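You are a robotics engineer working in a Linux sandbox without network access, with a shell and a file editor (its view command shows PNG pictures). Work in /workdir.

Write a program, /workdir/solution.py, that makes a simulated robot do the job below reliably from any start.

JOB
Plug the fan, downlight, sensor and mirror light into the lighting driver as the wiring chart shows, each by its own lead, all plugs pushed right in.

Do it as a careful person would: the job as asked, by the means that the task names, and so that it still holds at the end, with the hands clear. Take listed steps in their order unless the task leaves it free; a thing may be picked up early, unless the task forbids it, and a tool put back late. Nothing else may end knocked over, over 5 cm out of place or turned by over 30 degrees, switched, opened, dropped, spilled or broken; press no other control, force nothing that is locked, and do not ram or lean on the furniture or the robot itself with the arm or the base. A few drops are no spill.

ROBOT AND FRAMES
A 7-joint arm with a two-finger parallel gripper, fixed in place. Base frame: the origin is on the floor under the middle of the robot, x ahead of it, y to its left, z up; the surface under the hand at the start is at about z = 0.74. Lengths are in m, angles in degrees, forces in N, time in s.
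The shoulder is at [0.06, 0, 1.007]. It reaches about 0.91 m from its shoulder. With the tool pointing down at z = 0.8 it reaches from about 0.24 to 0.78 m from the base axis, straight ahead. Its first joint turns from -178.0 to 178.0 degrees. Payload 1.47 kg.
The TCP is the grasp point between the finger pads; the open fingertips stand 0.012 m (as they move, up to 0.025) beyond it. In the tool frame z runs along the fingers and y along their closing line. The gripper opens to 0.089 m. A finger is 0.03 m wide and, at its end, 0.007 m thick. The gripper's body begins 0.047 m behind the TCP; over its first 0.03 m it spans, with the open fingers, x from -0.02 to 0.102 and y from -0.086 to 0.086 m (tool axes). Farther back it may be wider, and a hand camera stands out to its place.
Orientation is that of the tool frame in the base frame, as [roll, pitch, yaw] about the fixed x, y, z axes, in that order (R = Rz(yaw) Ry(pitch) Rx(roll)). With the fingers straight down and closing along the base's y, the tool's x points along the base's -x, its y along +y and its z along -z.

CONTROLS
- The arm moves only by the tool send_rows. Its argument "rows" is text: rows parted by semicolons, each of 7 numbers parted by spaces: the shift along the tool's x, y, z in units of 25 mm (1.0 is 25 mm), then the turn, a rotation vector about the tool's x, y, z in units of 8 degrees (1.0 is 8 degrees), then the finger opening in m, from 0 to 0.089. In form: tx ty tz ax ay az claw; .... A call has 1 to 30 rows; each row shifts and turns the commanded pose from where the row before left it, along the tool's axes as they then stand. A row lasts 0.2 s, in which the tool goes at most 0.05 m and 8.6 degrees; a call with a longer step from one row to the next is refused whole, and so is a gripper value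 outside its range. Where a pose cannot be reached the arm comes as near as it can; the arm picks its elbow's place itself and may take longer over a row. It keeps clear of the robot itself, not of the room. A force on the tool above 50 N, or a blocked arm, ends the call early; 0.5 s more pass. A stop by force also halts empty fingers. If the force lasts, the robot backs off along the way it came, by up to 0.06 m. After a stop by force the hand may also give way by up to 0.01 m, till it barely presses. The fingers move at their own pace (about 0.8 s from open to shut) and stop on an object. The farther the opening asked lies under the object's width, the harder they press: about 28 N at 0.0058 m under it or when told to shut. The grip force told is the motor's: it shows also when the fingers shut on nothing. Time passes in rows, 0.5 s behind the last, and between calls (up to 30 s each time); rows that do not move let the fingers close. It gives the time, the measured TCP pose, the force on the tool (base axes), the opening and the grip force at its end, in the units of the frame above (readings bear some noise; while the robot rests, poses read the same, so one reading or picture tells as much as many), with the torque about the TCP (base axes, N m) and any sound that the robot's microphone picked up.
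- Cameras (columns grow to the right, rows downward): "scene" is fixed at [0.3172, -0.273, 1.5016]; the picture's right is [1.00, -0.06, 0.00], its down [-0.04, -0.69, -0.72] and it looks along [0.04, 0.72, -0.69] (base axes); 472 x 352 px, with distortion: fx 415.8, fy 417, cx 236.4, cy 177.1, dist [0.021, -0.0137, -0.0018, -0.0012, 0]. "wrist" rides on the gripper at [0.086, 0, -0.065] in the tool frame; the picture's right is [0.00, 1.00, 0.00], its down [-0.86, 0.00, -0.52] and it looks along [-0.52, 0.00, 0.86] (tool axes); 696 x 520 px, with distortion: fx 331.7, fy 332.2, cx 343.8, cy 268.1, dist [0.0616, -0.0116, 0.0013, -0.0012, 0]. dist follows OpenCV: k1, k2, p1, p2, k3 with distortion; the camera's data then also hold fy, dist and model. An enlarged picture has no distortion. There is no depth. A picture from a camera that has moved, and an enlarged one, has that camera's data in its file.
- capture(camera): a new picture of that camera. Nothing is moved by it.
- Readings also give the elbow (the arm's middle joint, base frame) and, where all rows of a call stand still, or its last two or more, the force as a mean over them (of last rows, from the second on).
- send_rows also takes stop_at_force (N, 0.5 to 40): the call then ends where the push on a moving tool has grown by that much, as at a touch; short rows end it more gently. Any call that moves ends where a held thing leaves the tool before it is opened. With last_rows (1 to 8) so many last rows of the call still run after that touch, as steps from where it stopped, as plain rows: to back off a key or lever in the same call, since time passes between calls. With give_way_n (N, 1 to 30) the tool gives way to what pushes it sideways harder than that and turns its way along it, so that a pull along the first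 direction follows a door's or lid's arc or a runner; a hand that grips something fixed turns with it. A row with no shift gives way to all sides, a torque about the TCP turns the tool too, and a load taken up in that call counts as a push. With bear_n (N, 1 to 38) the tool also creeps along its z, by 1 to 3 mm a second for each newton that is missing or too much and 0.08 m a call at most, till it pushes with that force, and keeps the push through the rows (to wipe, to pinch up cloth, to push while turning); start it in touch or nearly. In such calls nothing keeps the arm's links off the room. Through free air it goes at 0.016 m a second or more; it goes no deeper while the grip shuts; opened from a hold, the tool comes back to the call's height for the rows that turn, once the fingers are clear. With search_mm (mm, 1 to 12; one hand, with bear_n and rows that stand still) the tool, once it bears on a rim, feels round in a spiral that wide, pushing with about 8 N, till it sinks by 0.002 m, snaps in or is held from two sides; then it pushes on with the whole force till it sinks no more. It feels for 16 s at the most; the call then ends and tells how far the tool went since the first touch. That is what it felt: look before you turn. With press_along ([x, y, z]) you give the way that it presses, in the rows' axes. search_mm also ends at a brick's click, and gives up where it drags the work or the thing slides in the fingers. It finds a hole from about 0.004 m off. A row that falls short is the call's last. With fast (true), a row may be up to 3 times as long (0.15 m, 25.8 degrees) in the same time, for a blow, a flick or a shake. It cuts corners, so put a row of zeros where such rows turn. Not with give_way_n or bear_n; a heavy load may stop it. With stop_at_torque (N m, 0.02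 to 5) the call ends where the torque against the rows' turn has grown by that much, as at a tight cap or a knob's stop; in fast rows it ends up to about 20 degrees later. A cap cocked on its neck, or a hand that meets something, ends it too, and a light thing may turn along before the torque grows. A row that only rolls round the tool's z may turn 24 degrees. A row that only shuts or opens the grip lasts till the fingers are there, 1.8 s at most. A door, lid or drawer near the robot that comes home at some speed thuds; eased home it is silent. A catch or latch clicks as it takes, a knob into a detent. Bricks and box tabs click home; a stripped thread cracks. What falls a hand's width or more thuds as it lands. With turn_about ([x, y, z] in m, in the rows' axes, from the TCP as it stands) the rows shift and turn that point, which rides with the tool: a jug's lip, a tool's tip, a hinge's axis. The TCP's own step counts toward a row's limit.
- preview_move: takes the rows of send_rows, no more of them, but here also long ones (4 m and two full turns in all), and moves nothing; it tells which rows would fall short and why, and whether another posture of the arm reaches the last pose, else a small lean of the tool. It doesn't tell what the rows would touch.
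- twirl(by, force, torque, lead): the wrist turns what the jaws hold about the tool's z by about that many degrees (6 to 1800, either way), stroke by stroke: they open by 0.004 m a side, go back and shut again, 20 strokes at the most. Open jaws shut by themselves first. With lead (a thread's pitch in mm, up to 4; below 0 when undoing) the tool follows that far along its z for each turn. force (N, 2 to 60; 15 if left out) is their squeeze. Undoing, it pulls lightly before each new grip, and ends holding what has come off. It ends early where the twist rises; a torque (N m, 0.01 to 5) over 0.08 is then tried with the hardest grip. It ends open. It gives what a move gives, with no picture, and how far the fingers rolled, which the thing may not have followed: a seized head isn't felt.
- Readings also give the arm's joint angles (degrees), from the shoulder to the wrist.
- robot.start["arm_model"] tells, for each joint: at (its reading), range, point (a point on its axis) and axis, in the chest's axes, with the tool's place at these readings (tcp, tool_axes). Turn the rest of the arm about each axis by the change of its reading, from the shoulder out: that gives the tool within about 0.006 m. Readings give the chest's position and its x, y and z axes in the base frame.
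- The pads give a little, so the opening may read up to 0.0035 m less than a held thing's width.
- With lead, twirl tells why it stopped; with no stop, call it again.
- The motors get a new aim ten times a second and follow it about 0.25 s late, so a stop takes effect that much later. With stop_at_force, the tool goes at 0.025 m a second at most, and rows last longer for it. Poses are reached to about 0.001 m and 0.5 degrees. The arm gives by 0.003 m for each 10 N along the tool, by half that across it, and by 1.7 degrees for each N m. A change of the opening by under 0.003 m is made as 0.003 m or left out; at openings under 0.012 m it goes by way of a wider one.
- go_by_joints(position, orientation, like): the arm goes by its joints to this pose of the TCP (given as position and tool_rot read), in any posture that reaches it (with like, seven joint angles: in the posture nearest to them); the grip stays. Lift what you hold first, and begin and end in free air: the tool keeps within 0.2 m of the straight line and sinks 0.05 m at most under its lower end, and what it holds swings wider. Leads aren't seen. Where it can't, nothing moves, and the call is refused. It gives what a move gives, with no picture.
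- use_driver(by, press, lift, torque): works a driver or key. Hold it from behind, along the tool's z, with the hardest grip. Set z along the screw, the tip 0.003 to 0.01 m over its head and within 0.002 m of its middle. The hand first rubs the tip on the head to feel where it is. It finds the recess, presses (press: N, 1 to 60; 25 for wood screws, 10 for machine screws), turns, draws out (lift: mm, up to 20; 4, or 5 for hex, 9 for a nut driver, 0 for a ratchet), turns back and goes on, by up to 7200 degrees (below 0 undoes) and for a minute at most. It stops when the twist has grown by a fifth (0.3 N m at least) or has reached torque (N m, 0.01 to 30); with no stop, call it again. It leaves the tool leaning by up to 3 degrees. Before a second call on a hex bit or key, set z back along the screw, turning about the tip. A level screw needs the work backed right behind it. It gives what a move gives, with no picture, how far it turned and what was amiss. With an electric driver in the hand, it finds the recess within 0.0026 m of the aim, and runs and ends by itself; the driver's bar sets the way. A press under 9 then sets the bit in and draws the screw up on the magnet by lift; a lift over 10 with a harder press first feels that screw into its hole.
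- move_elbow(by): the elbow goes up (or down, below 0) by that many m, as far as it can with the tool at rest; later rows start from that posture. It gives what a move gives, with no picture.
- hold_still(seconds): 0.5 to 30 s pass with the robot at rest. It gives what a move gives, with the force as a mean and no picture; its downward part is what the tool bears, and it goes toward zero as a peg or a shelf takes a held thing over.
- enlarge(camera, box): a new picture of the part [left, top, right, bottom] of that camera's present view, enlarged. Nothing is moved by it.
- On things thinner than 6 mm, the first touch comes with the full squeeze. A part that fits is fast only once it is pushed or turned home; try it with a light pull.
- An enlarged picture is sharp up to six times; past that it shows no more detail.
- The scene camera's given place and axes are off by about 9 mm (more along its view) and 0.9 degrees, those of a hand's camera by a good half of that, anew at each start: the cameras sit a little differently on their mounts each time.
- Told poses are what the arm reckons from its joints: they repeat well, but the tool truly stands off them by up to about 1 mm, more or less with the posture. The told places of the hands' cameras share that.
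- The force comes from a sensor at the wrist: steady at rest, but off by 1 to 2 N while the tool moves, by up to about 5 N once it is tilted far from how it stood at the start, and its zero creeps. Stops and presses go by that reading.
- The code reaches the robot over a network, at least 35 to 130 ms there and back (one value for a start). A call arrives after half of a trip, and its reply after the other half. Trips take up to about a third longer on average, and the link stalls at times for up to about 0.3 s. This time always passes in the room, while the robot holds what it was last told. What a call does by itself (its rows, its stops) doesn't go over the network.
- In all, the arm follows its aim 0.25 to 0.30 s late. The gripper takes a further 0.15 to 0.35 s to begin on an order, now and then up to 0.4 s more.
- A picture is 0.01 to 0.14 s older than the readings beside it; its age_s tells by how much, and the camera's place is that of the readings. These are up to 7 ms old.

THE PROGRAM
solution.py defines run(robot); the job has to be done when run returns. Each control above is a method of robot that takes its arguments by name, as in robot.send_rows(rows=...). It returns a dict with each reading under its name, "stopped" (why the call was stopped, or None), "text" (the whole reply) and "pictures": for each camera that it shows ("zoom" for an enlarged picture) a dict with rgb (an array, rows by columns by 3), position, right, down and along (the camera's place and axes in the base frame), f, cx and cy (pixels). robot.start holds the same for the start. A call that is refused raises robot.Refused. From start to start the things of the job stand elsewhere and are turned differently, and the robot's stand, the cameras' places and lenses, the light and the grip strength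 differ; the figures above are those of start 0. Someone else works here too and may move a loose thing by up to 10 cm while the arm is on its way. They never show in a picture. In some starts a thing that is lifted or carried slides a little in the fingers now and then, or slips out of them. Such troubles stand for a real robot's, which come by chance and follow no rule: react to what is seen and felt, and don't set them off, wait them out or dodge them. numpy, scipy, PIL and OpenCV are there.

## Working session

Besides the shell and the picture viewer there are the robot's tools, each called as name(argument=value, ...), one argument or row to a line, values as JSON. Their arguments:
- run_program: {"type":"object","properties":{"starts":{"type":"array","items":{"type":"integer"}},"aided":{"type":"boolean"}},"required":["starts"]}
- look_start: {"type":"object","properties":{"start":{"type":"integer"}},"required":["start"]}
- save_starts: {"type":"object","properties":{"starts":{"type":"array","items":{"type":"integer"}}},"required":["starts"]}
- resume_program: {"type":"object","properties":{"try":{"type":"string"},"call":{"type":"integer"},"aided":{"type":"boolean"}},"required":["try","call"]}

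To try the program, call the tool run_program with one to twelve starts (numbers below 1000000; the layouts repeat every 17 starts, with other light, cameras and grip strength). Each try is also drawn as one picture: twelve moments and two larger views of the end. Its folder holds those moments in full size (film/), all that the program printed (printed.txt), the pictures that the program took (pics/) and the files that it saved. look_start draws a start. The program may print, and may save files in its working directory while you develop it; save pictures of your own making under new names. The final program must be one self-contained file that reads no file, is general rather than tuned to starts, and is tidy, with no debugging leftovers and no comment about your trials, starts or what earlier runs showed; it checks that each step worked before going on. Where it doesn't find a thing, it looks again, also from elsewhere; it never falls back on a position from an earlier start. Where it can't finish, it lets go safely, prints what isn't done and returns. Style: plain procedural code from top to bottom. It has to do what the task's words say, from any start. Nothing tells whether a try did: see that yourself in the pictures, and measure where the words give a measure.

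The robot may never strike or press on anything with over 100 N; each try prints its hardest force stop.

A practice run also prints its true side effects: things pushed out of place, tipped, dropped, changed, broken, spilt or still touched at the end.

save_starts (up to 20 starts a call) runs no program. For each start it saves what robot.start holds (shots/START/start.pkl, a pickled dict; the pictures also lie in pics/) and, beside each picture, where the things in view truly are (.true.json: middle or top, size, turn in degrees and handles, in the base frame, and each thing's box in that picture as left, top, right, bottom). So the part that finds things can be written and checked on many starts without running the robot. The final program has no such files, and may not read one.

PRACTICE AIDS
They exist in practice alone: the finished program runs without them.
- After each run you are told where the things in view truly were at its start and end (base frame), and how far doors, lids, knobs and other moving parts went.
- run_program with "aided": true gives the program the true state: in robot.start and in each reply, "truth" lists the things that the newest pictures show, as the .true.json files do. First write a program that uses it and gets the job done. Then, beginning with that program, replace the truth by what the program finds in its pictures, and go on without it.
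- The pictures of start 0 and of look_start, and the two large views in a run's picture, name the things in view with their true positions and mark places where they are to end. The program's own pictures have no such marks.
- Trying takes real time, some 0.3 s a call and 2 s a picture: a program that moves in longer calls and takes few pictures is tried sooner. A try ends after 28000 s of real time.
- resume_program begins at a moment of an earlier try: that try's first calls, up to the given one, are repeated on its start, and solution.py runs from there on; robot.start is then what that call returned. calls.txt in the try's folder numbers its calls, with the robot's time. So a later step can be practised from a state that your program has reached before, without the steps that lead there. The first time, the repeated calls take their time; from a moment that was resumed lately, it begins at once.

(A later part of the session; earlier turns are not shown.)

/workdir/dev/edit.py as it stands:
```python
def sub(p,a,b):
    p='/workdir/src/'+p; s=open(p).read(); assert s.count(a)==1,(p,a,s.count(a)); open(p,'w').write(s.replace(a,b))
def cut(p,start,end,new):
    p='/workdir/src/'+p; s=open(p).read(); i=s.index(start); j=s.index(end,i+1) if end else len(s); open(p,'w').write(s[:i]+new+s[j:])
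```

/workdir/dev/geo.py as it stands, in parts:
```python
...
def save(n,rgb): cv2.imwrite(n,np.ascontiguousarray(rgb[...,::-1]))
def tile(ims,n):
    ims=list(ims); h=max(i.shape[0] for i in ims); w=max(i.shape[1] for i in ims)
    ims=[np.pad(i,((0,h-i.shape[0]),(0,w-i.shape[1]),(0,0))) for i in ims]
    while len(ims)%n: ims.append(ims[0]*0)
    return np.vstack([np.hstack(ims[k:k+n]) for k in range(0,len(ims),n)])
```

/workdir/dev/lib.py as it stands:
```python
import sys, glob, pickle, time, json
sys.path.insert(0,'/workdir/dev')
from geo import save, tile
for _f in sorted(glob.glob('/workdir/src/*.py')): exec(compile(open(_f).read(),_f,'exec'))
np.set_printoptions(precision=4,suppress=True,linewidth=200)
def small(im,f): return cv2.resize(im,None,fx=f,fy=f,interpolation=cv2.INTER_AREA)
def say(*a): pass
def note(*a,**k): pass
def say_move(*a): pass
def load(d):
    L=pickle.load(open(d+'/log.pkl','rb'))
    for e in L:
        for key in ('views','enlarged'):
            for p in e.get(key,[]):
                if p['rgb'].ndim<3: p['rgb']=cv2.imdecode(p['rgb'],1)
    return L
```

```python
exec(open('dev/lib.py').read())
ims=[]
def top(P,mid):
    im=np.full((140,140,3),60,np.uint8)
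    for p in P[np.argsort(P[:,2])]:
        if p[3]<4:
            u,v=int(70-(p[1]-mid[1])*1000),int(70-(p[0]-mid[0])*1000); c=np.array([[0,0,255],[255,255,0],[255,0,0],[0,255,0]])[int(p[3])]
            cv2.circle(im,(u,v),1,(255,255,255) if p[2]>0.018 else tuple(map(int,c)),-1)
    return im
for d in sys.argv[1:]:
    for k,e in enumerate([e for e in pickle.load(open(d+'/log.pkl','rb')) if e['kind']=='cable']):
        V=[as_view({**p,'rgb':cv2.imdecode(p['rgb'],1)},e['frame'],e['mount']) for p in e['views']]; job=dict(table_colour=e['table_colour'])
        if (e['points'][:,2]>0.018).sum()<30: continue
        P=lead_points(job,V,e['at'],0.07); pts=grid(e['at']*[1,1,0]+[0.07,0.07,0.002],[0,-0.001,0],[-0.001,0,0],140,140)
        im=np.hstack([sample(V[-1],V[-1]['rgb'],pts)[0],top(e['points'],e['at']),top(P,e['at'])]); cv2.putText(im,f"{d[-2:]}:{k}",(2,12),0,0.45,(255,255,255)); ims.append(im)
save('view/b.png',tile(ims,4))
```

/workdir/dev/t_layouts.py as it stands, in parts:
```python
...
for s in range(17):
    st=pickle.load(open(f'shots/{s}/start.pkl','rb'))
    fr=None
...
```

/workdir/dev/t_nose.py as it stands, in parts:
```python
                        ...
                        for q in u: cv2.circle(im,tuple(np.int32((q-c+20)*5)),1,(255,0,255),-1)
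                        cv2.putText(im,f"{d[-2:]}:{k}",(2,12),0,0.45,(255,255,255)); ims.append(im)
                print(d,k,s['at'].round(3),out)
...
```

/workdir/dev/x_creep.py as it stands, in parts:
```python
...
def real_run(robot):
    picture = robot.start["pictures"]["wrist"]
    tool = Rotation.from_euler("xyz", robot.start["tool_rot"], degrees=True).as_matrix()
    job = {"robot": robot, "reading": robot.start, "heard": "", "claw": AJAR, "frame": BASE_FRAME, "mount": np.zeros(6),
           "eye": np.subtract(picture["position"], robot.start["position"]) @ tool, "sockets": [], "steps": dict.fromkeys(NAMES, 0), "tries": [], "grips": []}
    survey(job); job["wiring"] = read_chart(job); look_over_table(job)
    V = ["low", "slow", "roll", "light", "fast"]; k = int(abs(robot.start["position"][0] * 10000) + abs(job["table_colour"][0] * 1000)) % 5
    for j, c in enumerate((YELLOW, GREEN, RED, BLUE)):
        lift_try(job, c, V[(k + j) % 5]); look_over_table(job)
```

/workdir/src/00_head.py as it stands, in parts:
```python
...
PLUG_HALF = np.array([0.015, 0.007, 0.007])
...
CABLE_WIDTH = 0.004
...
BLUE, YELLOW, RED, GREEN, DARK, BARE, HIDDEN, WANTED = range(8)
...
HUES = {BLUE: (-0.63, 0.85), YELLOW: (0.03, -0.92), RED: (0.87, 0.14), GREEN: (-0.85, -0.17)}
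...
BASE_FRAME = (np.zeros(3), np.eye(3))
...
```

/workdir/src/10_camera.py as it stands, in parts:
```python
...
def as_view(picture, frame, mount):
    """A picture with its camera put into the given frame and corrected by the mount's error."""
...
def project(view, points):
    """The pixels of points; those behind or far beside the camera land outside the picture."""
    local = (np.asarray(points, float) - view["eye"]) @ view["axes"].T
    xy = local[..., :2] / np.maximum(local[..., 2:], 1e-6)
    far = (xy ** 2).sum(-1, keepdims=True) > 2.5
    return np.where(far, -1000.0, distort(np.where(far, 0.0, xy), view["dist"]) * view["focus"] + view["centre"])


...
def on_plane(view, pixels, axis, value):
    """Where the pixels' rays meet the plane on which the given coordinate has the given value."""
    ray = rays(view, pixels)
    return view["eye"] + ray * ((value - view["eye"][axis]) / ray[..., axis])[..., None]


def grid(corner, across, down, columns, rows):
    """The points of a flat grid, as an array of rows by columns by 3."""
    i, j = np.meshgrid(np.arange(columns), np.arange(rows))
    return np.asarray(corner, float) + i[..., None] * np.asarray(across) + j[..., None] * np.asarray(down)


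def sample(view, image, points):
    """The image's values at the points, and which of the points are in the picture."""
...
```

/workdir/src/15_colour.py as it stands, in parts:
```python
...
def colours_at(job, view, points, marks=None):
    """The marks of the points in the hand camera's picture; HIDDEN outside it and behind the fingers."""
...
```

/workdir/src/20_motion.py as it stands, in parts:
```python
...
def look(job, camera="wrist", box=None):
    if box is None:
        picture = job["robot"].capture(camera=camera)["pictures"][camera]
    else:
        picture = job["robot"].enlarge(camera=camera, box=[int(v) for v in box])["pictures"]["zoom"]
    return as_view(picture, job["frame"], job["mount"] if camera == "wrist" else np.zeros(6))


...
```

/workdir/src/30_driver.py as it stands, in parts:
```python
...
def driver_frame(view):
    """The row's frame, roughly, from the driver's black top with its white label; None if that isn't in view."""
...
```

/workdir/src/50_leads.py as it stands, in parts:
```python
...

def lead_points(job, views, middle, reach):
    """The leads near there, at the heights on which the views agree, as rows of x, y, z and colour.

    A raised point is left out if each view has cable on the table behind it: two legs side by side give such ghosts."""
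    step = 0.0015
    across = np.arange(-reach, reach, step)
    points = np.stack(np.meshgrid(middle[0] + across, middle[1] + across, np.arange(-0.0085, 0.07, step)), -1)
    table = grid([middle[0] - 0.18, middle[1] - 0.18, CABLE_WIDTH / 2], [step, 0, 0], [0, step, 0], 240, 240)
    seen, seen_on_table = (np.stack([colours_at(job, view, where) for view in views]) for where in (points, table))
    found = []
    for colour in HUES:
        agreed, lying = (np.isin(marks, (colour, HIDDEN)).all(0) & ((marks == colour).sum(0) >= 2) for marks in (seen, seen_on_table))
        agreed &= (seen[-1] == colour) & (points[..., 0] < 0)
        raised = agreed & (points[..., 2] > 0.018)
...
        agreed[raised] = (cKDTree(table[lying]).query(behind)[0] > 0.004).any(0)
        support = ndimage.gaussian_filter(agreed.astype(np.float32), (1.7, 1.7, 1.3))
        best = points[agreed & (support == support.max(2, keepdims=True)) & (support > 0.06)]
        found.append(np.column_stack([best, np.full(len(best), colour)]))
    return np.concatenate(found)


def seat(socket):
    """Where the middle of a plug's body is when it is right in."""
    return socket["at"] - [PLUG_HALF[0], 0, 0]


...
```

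```bash
cd /workdir && cat > /tmp/e.py <<'EOF'
exec(open('dev/edit.py').read())
sub('50_leads.py','''behind = [on_plane(view, project(view, points[raised]), 2, CABLE_WIDTH / 2) for view in views]''',
'''behind = [eye + (points[raised] - eye) * (eye[2] - CABLE_WIDTH / 2) / (eye[2] - points[raised][:, 2:])
                  for eye in (view["eye"] for view in views)]''')
EOF
python3 /tmp/e.py && dev/build.sh dev/common.py && python3 dev/t_ghost.py runs/018_start{0,2,3,4,8,9,15} 2>&1 | tail -5
```

```text
(no output)
```

```bash
cd /workdir && grep MOVE runs/019_start6/log.txt runs/019_start7/log.txt; ls runs/019_start6 runs/019_start6/pics | head -70; grep -i "block\|force" runs/019_start6/calls.txt runs/019_start7/calls.txt | head
```

```text
runs/019_start6/log.txt:   MOVE [-328, -557, 98] [-66, -22, 0] got [-321, -532, 105] [-64, -17, 0] F [0, 0, 0] 0.0241 J [-6, 36, -7, 85, 6, 76, -176] stopped in row 7: the force on the tool passed its 
runs/019_start7/log.txt:   MOVE [-327, -544, 99] [-62, -20, 0] got [-323, -519, 103] [-61, -18, 0] F [0, 1, 0] 0.0237 J [-3, 27, -5, 100, 5, 71, -175] stopped in row 7: the arm was blocked (hand on som 
runs/019_start6:
calls.txt
film
film.png
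log.pkl
log.txt
pics
printed.txt
solution.py

runs/019_start6/pics:
000_scene.json
000_scene.png
000_wrist.json
000_wrist.png
002_wrist.json
002_wrist.png
006_wrist.json
006_wrist.png
008_wrist.json
008_wrist.png
010_wrist.json
010_wrist.png
013_wrist.json
013_wrist.png
015_wrist.json
015_wrist.png
018_wrist.json
018_wrist.png
020_wrist.json
020_wrist.png
022_wrist.json
022_wrist.png
025_wrist.json
025_wrist.png
028_wrist.json
028_wrist.png
030_wrist.json
030_wrist.png
033_wrist.json
033_wrist.png
035_wrist.json
035_wrist.png
037_wrist.json
037_wrist.png
040_wrist.json
040_wrist.png
041_zoom.json
041_zoom.png
043_wrist.json
043_wrist.png
044_zoom.json
044_zoom.png
046_wrist.json
046_wrist.png
047_zoom.json
047_zoom.png
060_wrist.json
060_wrist.png
062_wrist.json
062_wrist.png
064_wrist.json
064_wrist.png
067_wrist.json
067_wrist.png
070_wrist.json
070_wrist.png
071_zoom.json
071_zoom.png
073_wrist.json
```

View /workdir/view/b.png

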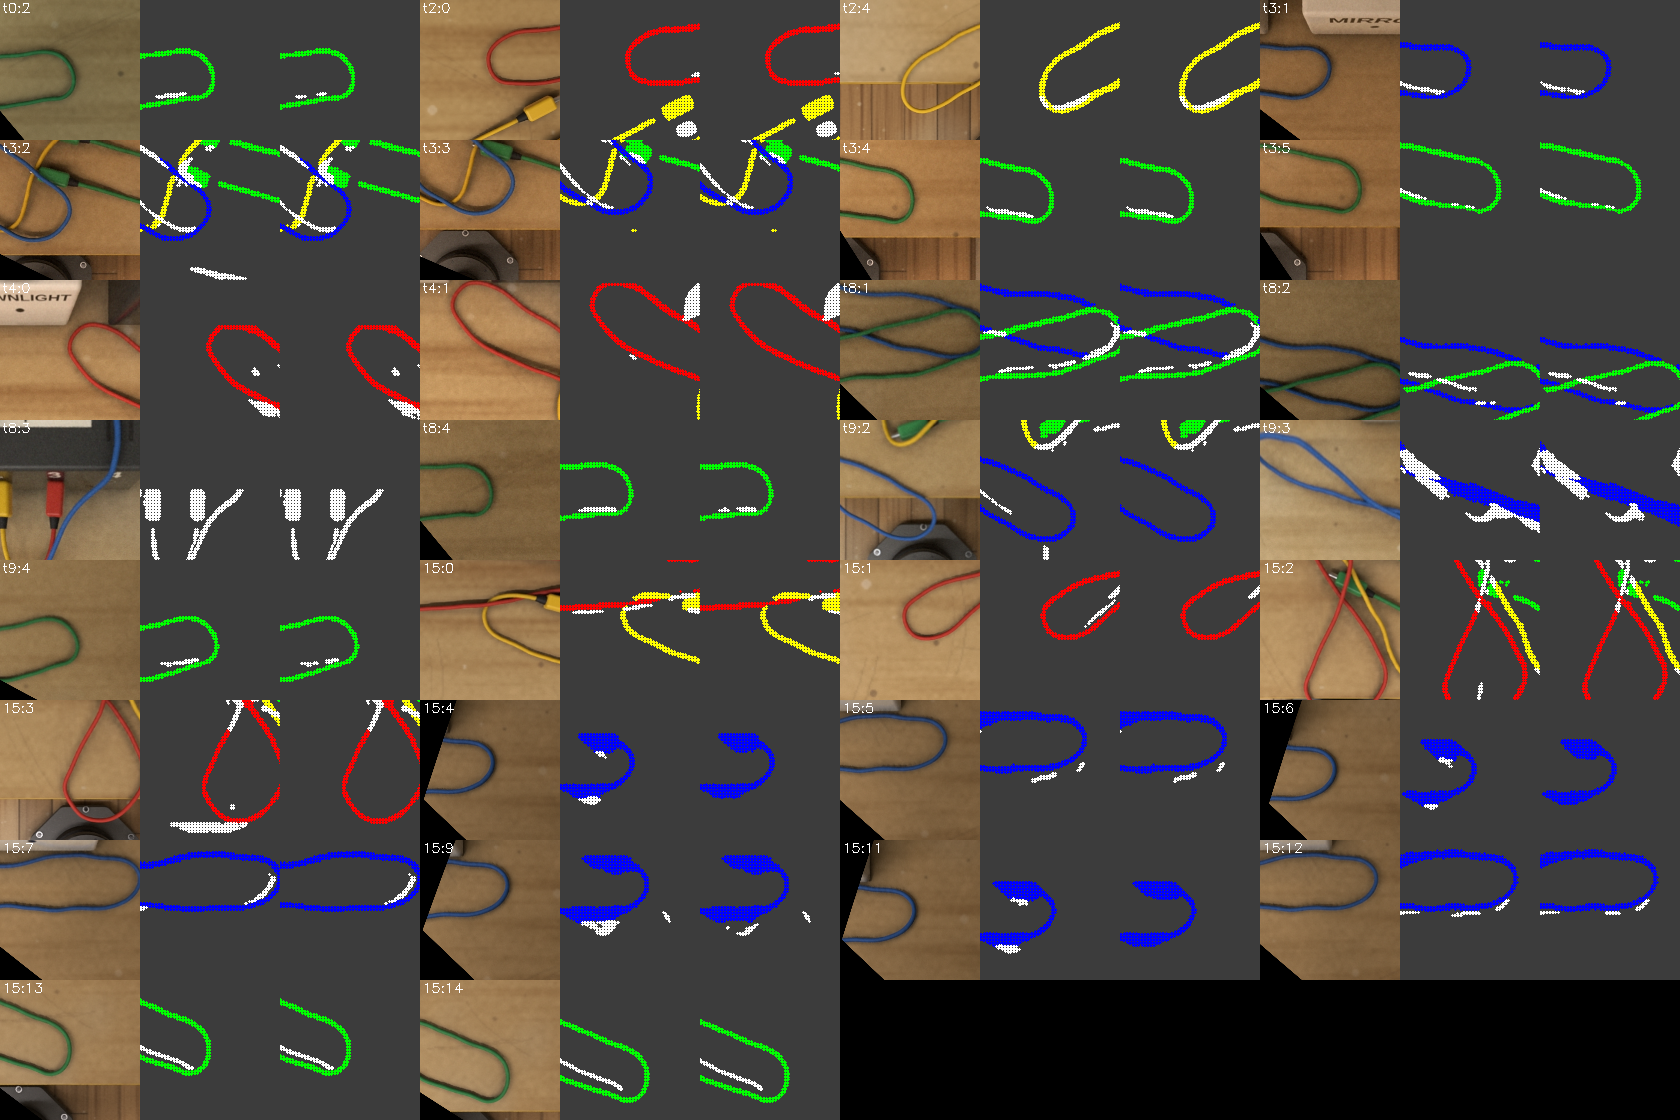

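```bash
cd /workdir && cat runs/019_start6/printed.txt | tail -5; python3 - <<'EOF'
import cv2, numpy as np, glob
ims=[cv2.resize(cv2.imread(f),(708,528)) for f in ['shots/6/pics/000_scene.png','shots/7/pics/000_scene.png'] if cv2.imread(f) is not None]
fs=sorted(glob.glob('runs/019_start6/film/*'))
print(fs)
ims+= [cv2.resize(cv2.imread(f),(708,528)) for f in fs[-2:]]
print(len(ims))
cv2.imwrite('view/a.png',np.vstack([np.hstack(ims[:2]),np.hstack(ims[2:4])]))
EOF
tail -8 runs/019_start6/calls.txt | cut -c1-200
```

```text
    agreed[raised] = (cKDTree(table[lying]).query(behind)[0] > 0.004).any(0)
                      ~~~~~~~~~~~~~~~~~~~~~~~~~~~^^^^^^^^
  File "scipy/spatial/_ckdtree.pyx", line 794, in scipy.spatial._ckdtree.cKDTree.query
ValueError: 'x' must be finite, check for nan or inf values

['runs/019_start6/film/00_0s.png', 'runs/019_start6/film/01_5s.png', 'runs/019_start6/film/02_17s.png', 'runs/019_start6/film/03_24s.png', 'runs/019_start6/film/04_32s.png', 'runs/019_start6/film/05_38s.png', 'runs/019_start6/film/06_53s.png', 'runs/019_start6/film/07_60s.png', 'runs/019_start6/film/08_66s.png', 'runs/019_start6/film/09_71s.png', 'runs/019_start6/film/10_83s.png', 'runs/019_start6/film/11_87s.png']
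4
57 82.8 s capture
58 82.9 s enlarge
59 85.0 s send_rows
60 85.0 s capture
61 85.1 s enlarge
62 86.5 s send_rows
63 86.6 s capture
64 86.7 s enlarge
```

View /workdir/view/a.png

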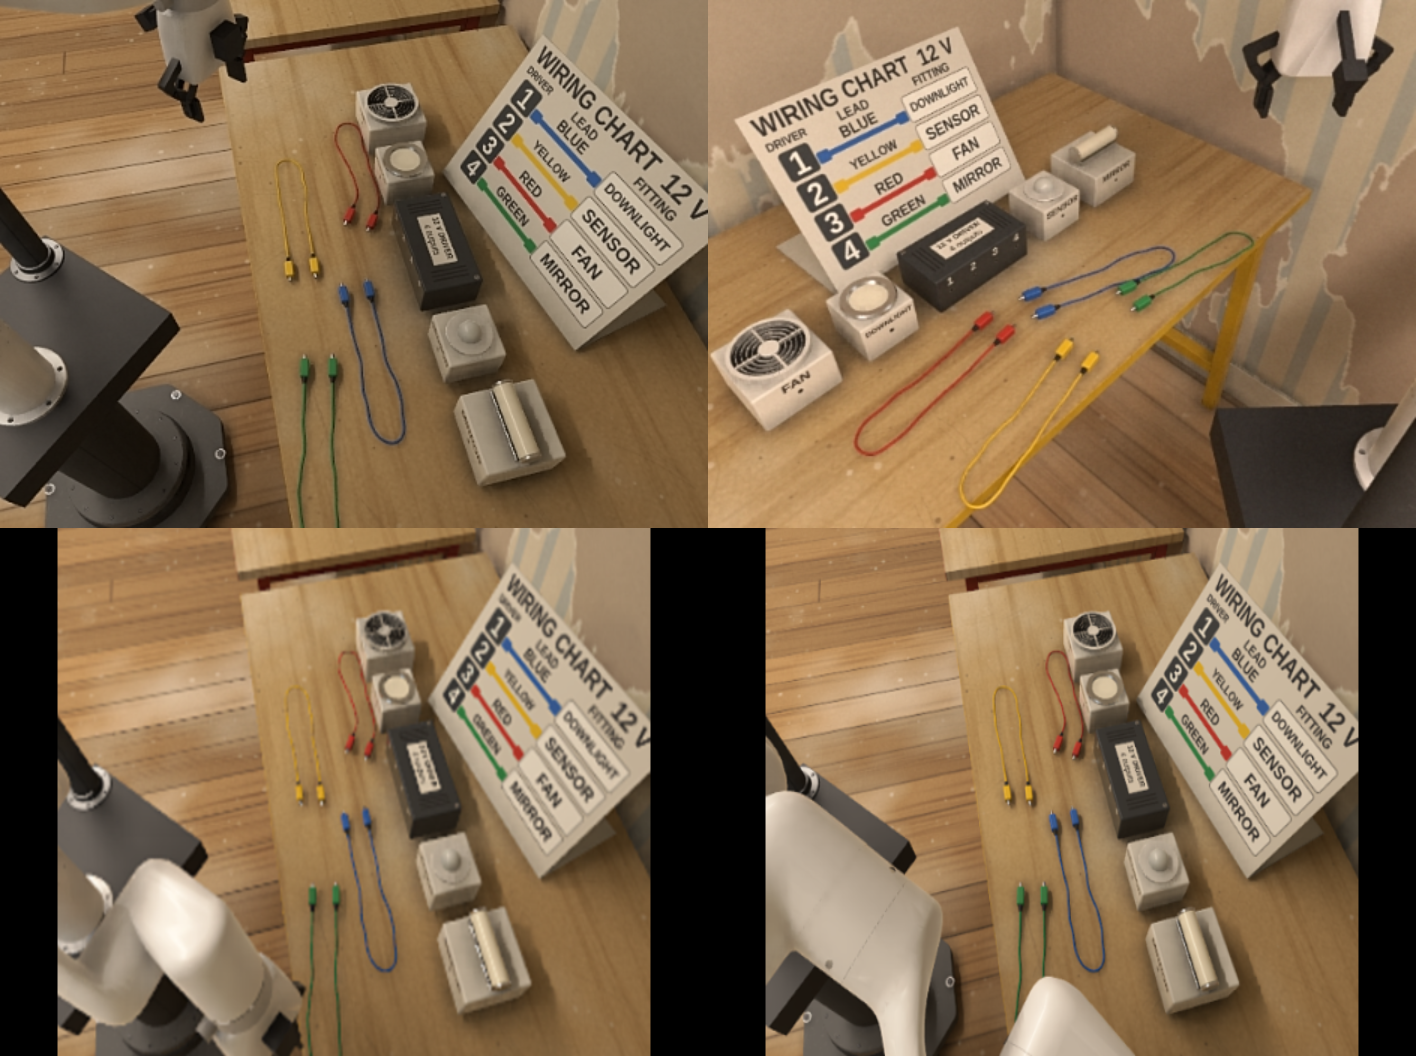

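```bash
cd /workdir && cat > dev/t_room.py <<'EOF'
exec(open('dev/lib.py').read())
ims=[];raw=[]
for s in range(17):
    st=pickle.load(open(f'shots/{s}/start.pkl','rb'))
    fr=None
    for p in st['pictures'].values():
        fr=fr or driver_frame(as_view(p,BASE_FRAME,np.zeros(6)))
    if fr is None: print(s,'none'); continue
    v=as_view(st['pictures']['scene'],fr,np.zeros(6))
    pts=grid([0.5,0.9,0],[0,-0.004,0],[-0.004,0,0],450,230)
    im=sample(v,v['rgb'],pts)[0].copy()
    for y in (0.6,0.5,-0.5,-0.6): cv2.line(im,(int((0.9-y)/0.004),0),(int((0.9-y)/0.004),230),(0,255,255),1)
    cv2.putText(im,str(s),(2,14),0,0.5,(255,255,255)); ims.append(im); raw.append(cv2.resize(v['rgb'],(354,264)))
save('view/a.png',tile(ims,4)); save('view/b.png',tile(raw,5))
EOF
python3 dev/t_room.py; python3 -c "
import json,glob
for s in (6,7):
    t=json.load(open(f'/workdir/shots/{s}/pics/000_scene.true.json'))
    print([ (x.get('name'),x.get('size')) for x in (t if isinstance(t,list) else t.get('things',t))][:20])
"
```

```text
[('blue lead', None), ('blue plug', [0.014, 0.014, 0.05]), ('blue plug', [0.014, 0.014, 0.05]), ('yellow lead', None), ('yellow plug', [0.014, 0.014, 0.05]), ('yellow plug', [0.014, 0.014, 0.05]), ('red lead', None), ('red plug', [0.014, 0.014, 0.05]), ('red plug', [0.014, 0.014, 0.05]), ('green lead', None), ('green plug', [0.014, 0.014, 0.05]), ('green plug', [0.014, 0.014, 0.05])]
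[('blue lead', None), ('blue plug', [0.014, 0.014, 0.05]), ('blue plug', [0.014, 0.014, 0.05]), ('yellow lead', None), ('yellow plug', [0.014, 0.014, 0.05]), ('yellow plug', [0.014, 0.014, 0.05]), ('red lead', None), ('red plug', [0.014, 0.014, 0.05]), ('red plug', [0.014, 0.014, 0.05]), ('green lead', None), ('green plug', [0.014, 0.014, 0.05]), ('green plug', [0.014, 0.014, 0.05])]
```

View /workdir/view/a.png

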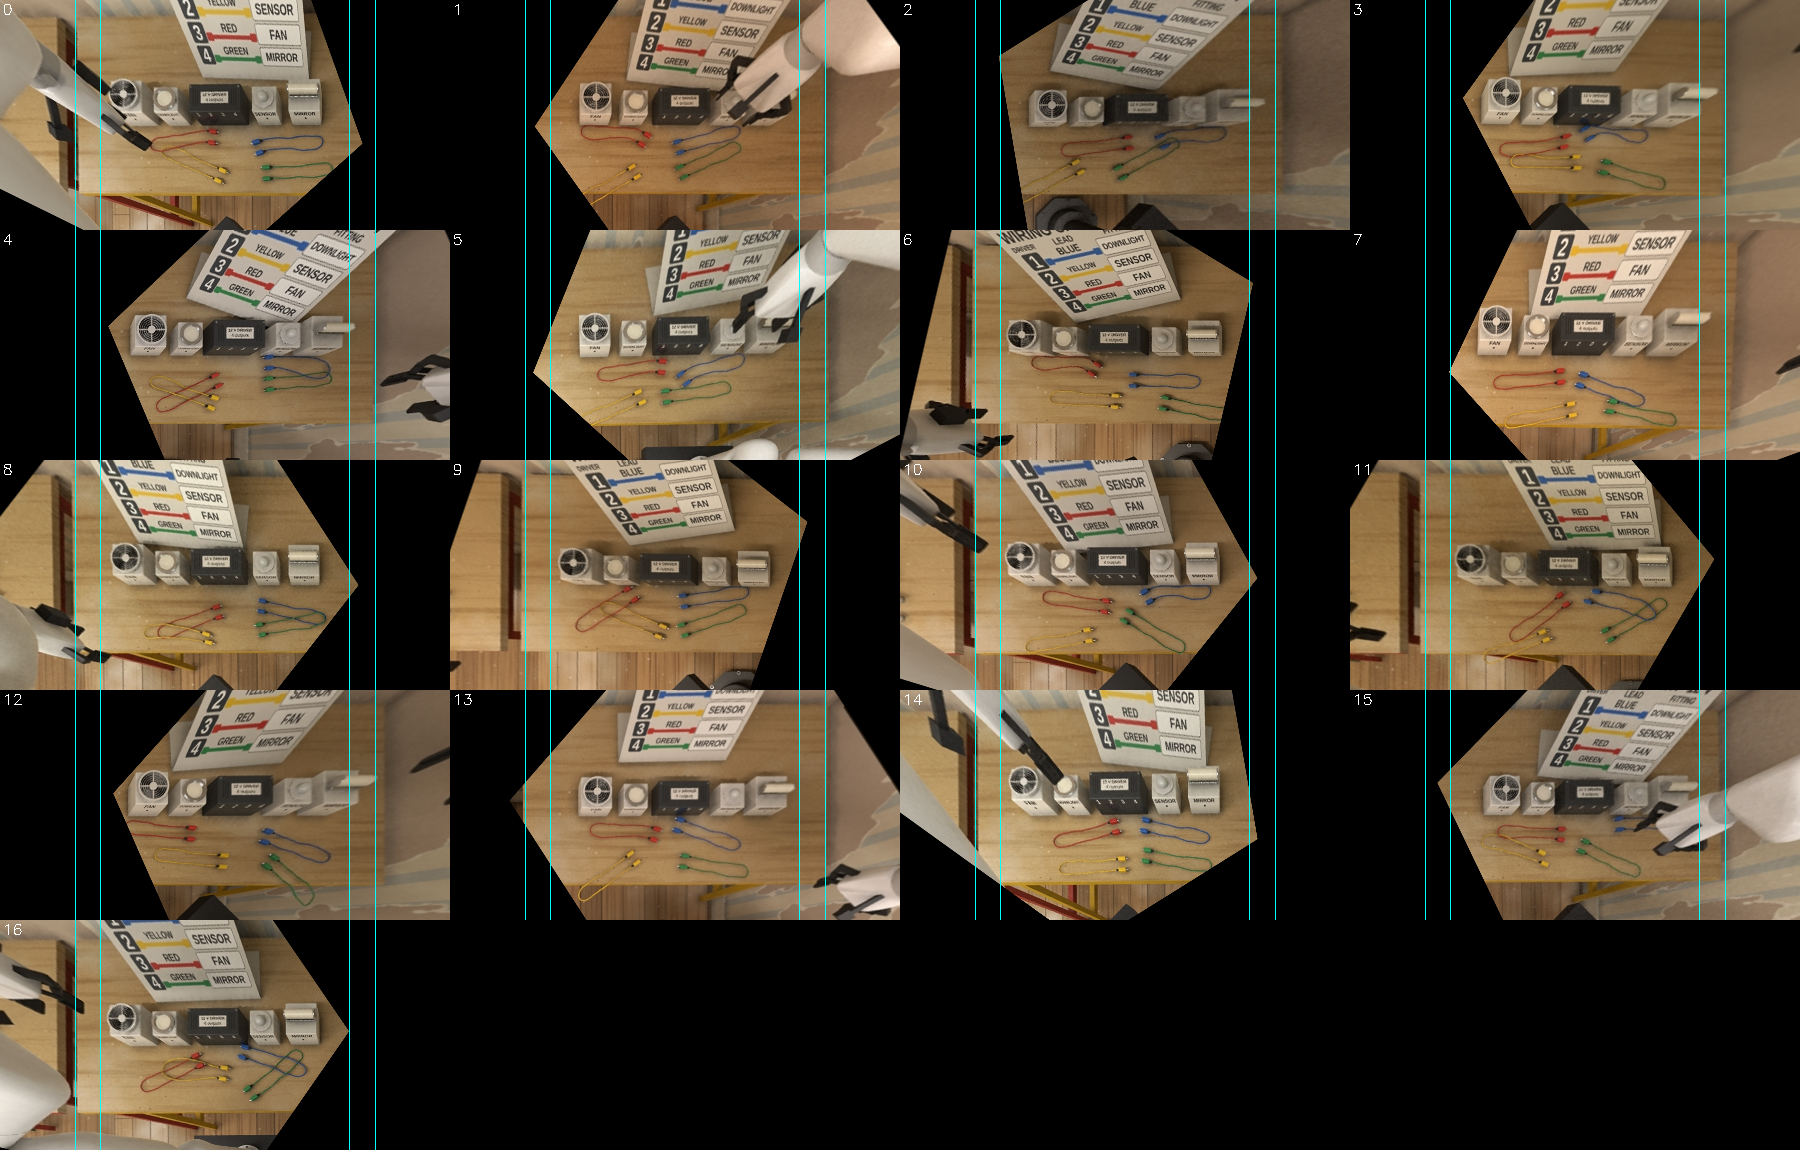

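```bash
cd /workdir && cp -r src src_018 && cat > /tmp/e.py <<'EOF'
exec(open('dev/edit.py').read())
# ghosts by the map
cut('50_leads.py','def lead_points','def seat(','''def lead_points(job, views, middle, reach):
    """The leads near there, at the heights on which the views agree, as rows of x, y, z and colour.

    A raised point is left out if the map has cable behind it in each view: two legs side by side give such ghosts."""
    across = np.arange(-reach, reach, 0.0015)
    points = np.stack(np.meshgrid(middle[0] + across, middle[1] + across, np.arange(-0.0085, 0.07, 0.0015)), -1)
    seen, found = np.stack([colours_at(job, view, points) for view in views]), []
    eyes = np.array([[view["eye"]] for view in views])
    for colour in HUES:
        agreed = np.isin(seen, (colour, HIDDEN)).all(0) & ((seen == colour).sum(0) >= 2) & (seen[-1] == colour) & (points[..., 0] < 0)
        raised = agreed & (points[..., 2] > 0.018)
        behind = eyes + (points[raised] - eyes) * (eyes[..., 2:] - CABLE_WIDTH / 2) / (eyes - points[raised])[..., 2:]
        bare = cKDTree(job["points"][job["points"][:, 3] == colour, :2]).query(behind[..., :2])[0] > 0.005
        agreed[raised] = (bare & (seen[:, raised] == colour)).any(0)
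        support = ndimage.gaussian_filter(agreed.astype(np.float32), (1.7, 1.7, 1.3))
        best = points[agreed & (support == support.max(2, keepdims=True)) & (support > 0.06)]
        found.append(np.column_stack([best, np.full(len(best), colour)]))
    return np.concatenate(found)


''')
EOF
python3 /tmp/e.py && cat > dev/t_ghost.py <<'EOF'
exec(open('dev/lib.py').read())
ims=[]
def top(P,mid):
    im=np.full((140,140,3),60,np.uint8)
    for p in P[np.argsort(P[:,2])]:
        if p[3]<4:
            u,v=int(70-(p[1]-mid[1])*1000),int(70-(p[0]-mid[0])*1000); c=np.array([[0,0,255],[255,255,0],[255,0,0],[0,255,0]])[int(p[3])]
            cv2.circle(im,(u,v),1,(255,255,255) if p[2]>0.018 else tuple(map(int,c)),-1)
    return im
G=grid([0.04, 0.55, PLUG_HALF[2]], [0, -0.001, 0], [-0.001, 0, 0], 1100, 345)
for d in sys.argv[1:]:
    k=-1
    for e in pickle.load(open(d+'/log.pkl','rb')):
        if e['kind']=='map':
            sh=(e['marks']<DARK)[::2,::2]; mp=np.column_stack([G[::2,::2][sh],e['marks'][::2,::2][sh]])
        if e['kind']!='cable': continue
        k+=1
        V=[as_view({**p,'rgb':cv2.imdecode(p['rgb'],1)},e['frame'],e['mount']) for p in e['views']]; job=dict(table_colour=e['table_colour'],points=mp)
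        if (e['points'][:,2]>0.018).sum()<30: continue
        P=lead_points(job,V,e['at'],0.07); pts=grid(e['at']*[1,1,0]+[0.07,0.07,0.002],[0,-0.001,0],[-0.001,0,0],140,140)
        im=np.hstack([sample(V[-1],V[-1]['rgb'],pts)[0],top(e['points'],e['at']),top(P,e['at'])]); cv2.putText(im,f"{d[-2:]}:{k}",(2,12),0,0.45,(255,255,255)); ims.append(im)
save('view/b.png',tile(ims,4))
EOF
python3 dev/t_ghost.py runs/018_start{0,2,3,4,8,9,15} 2>&1 | tail -5
```

```text
(no output)
```

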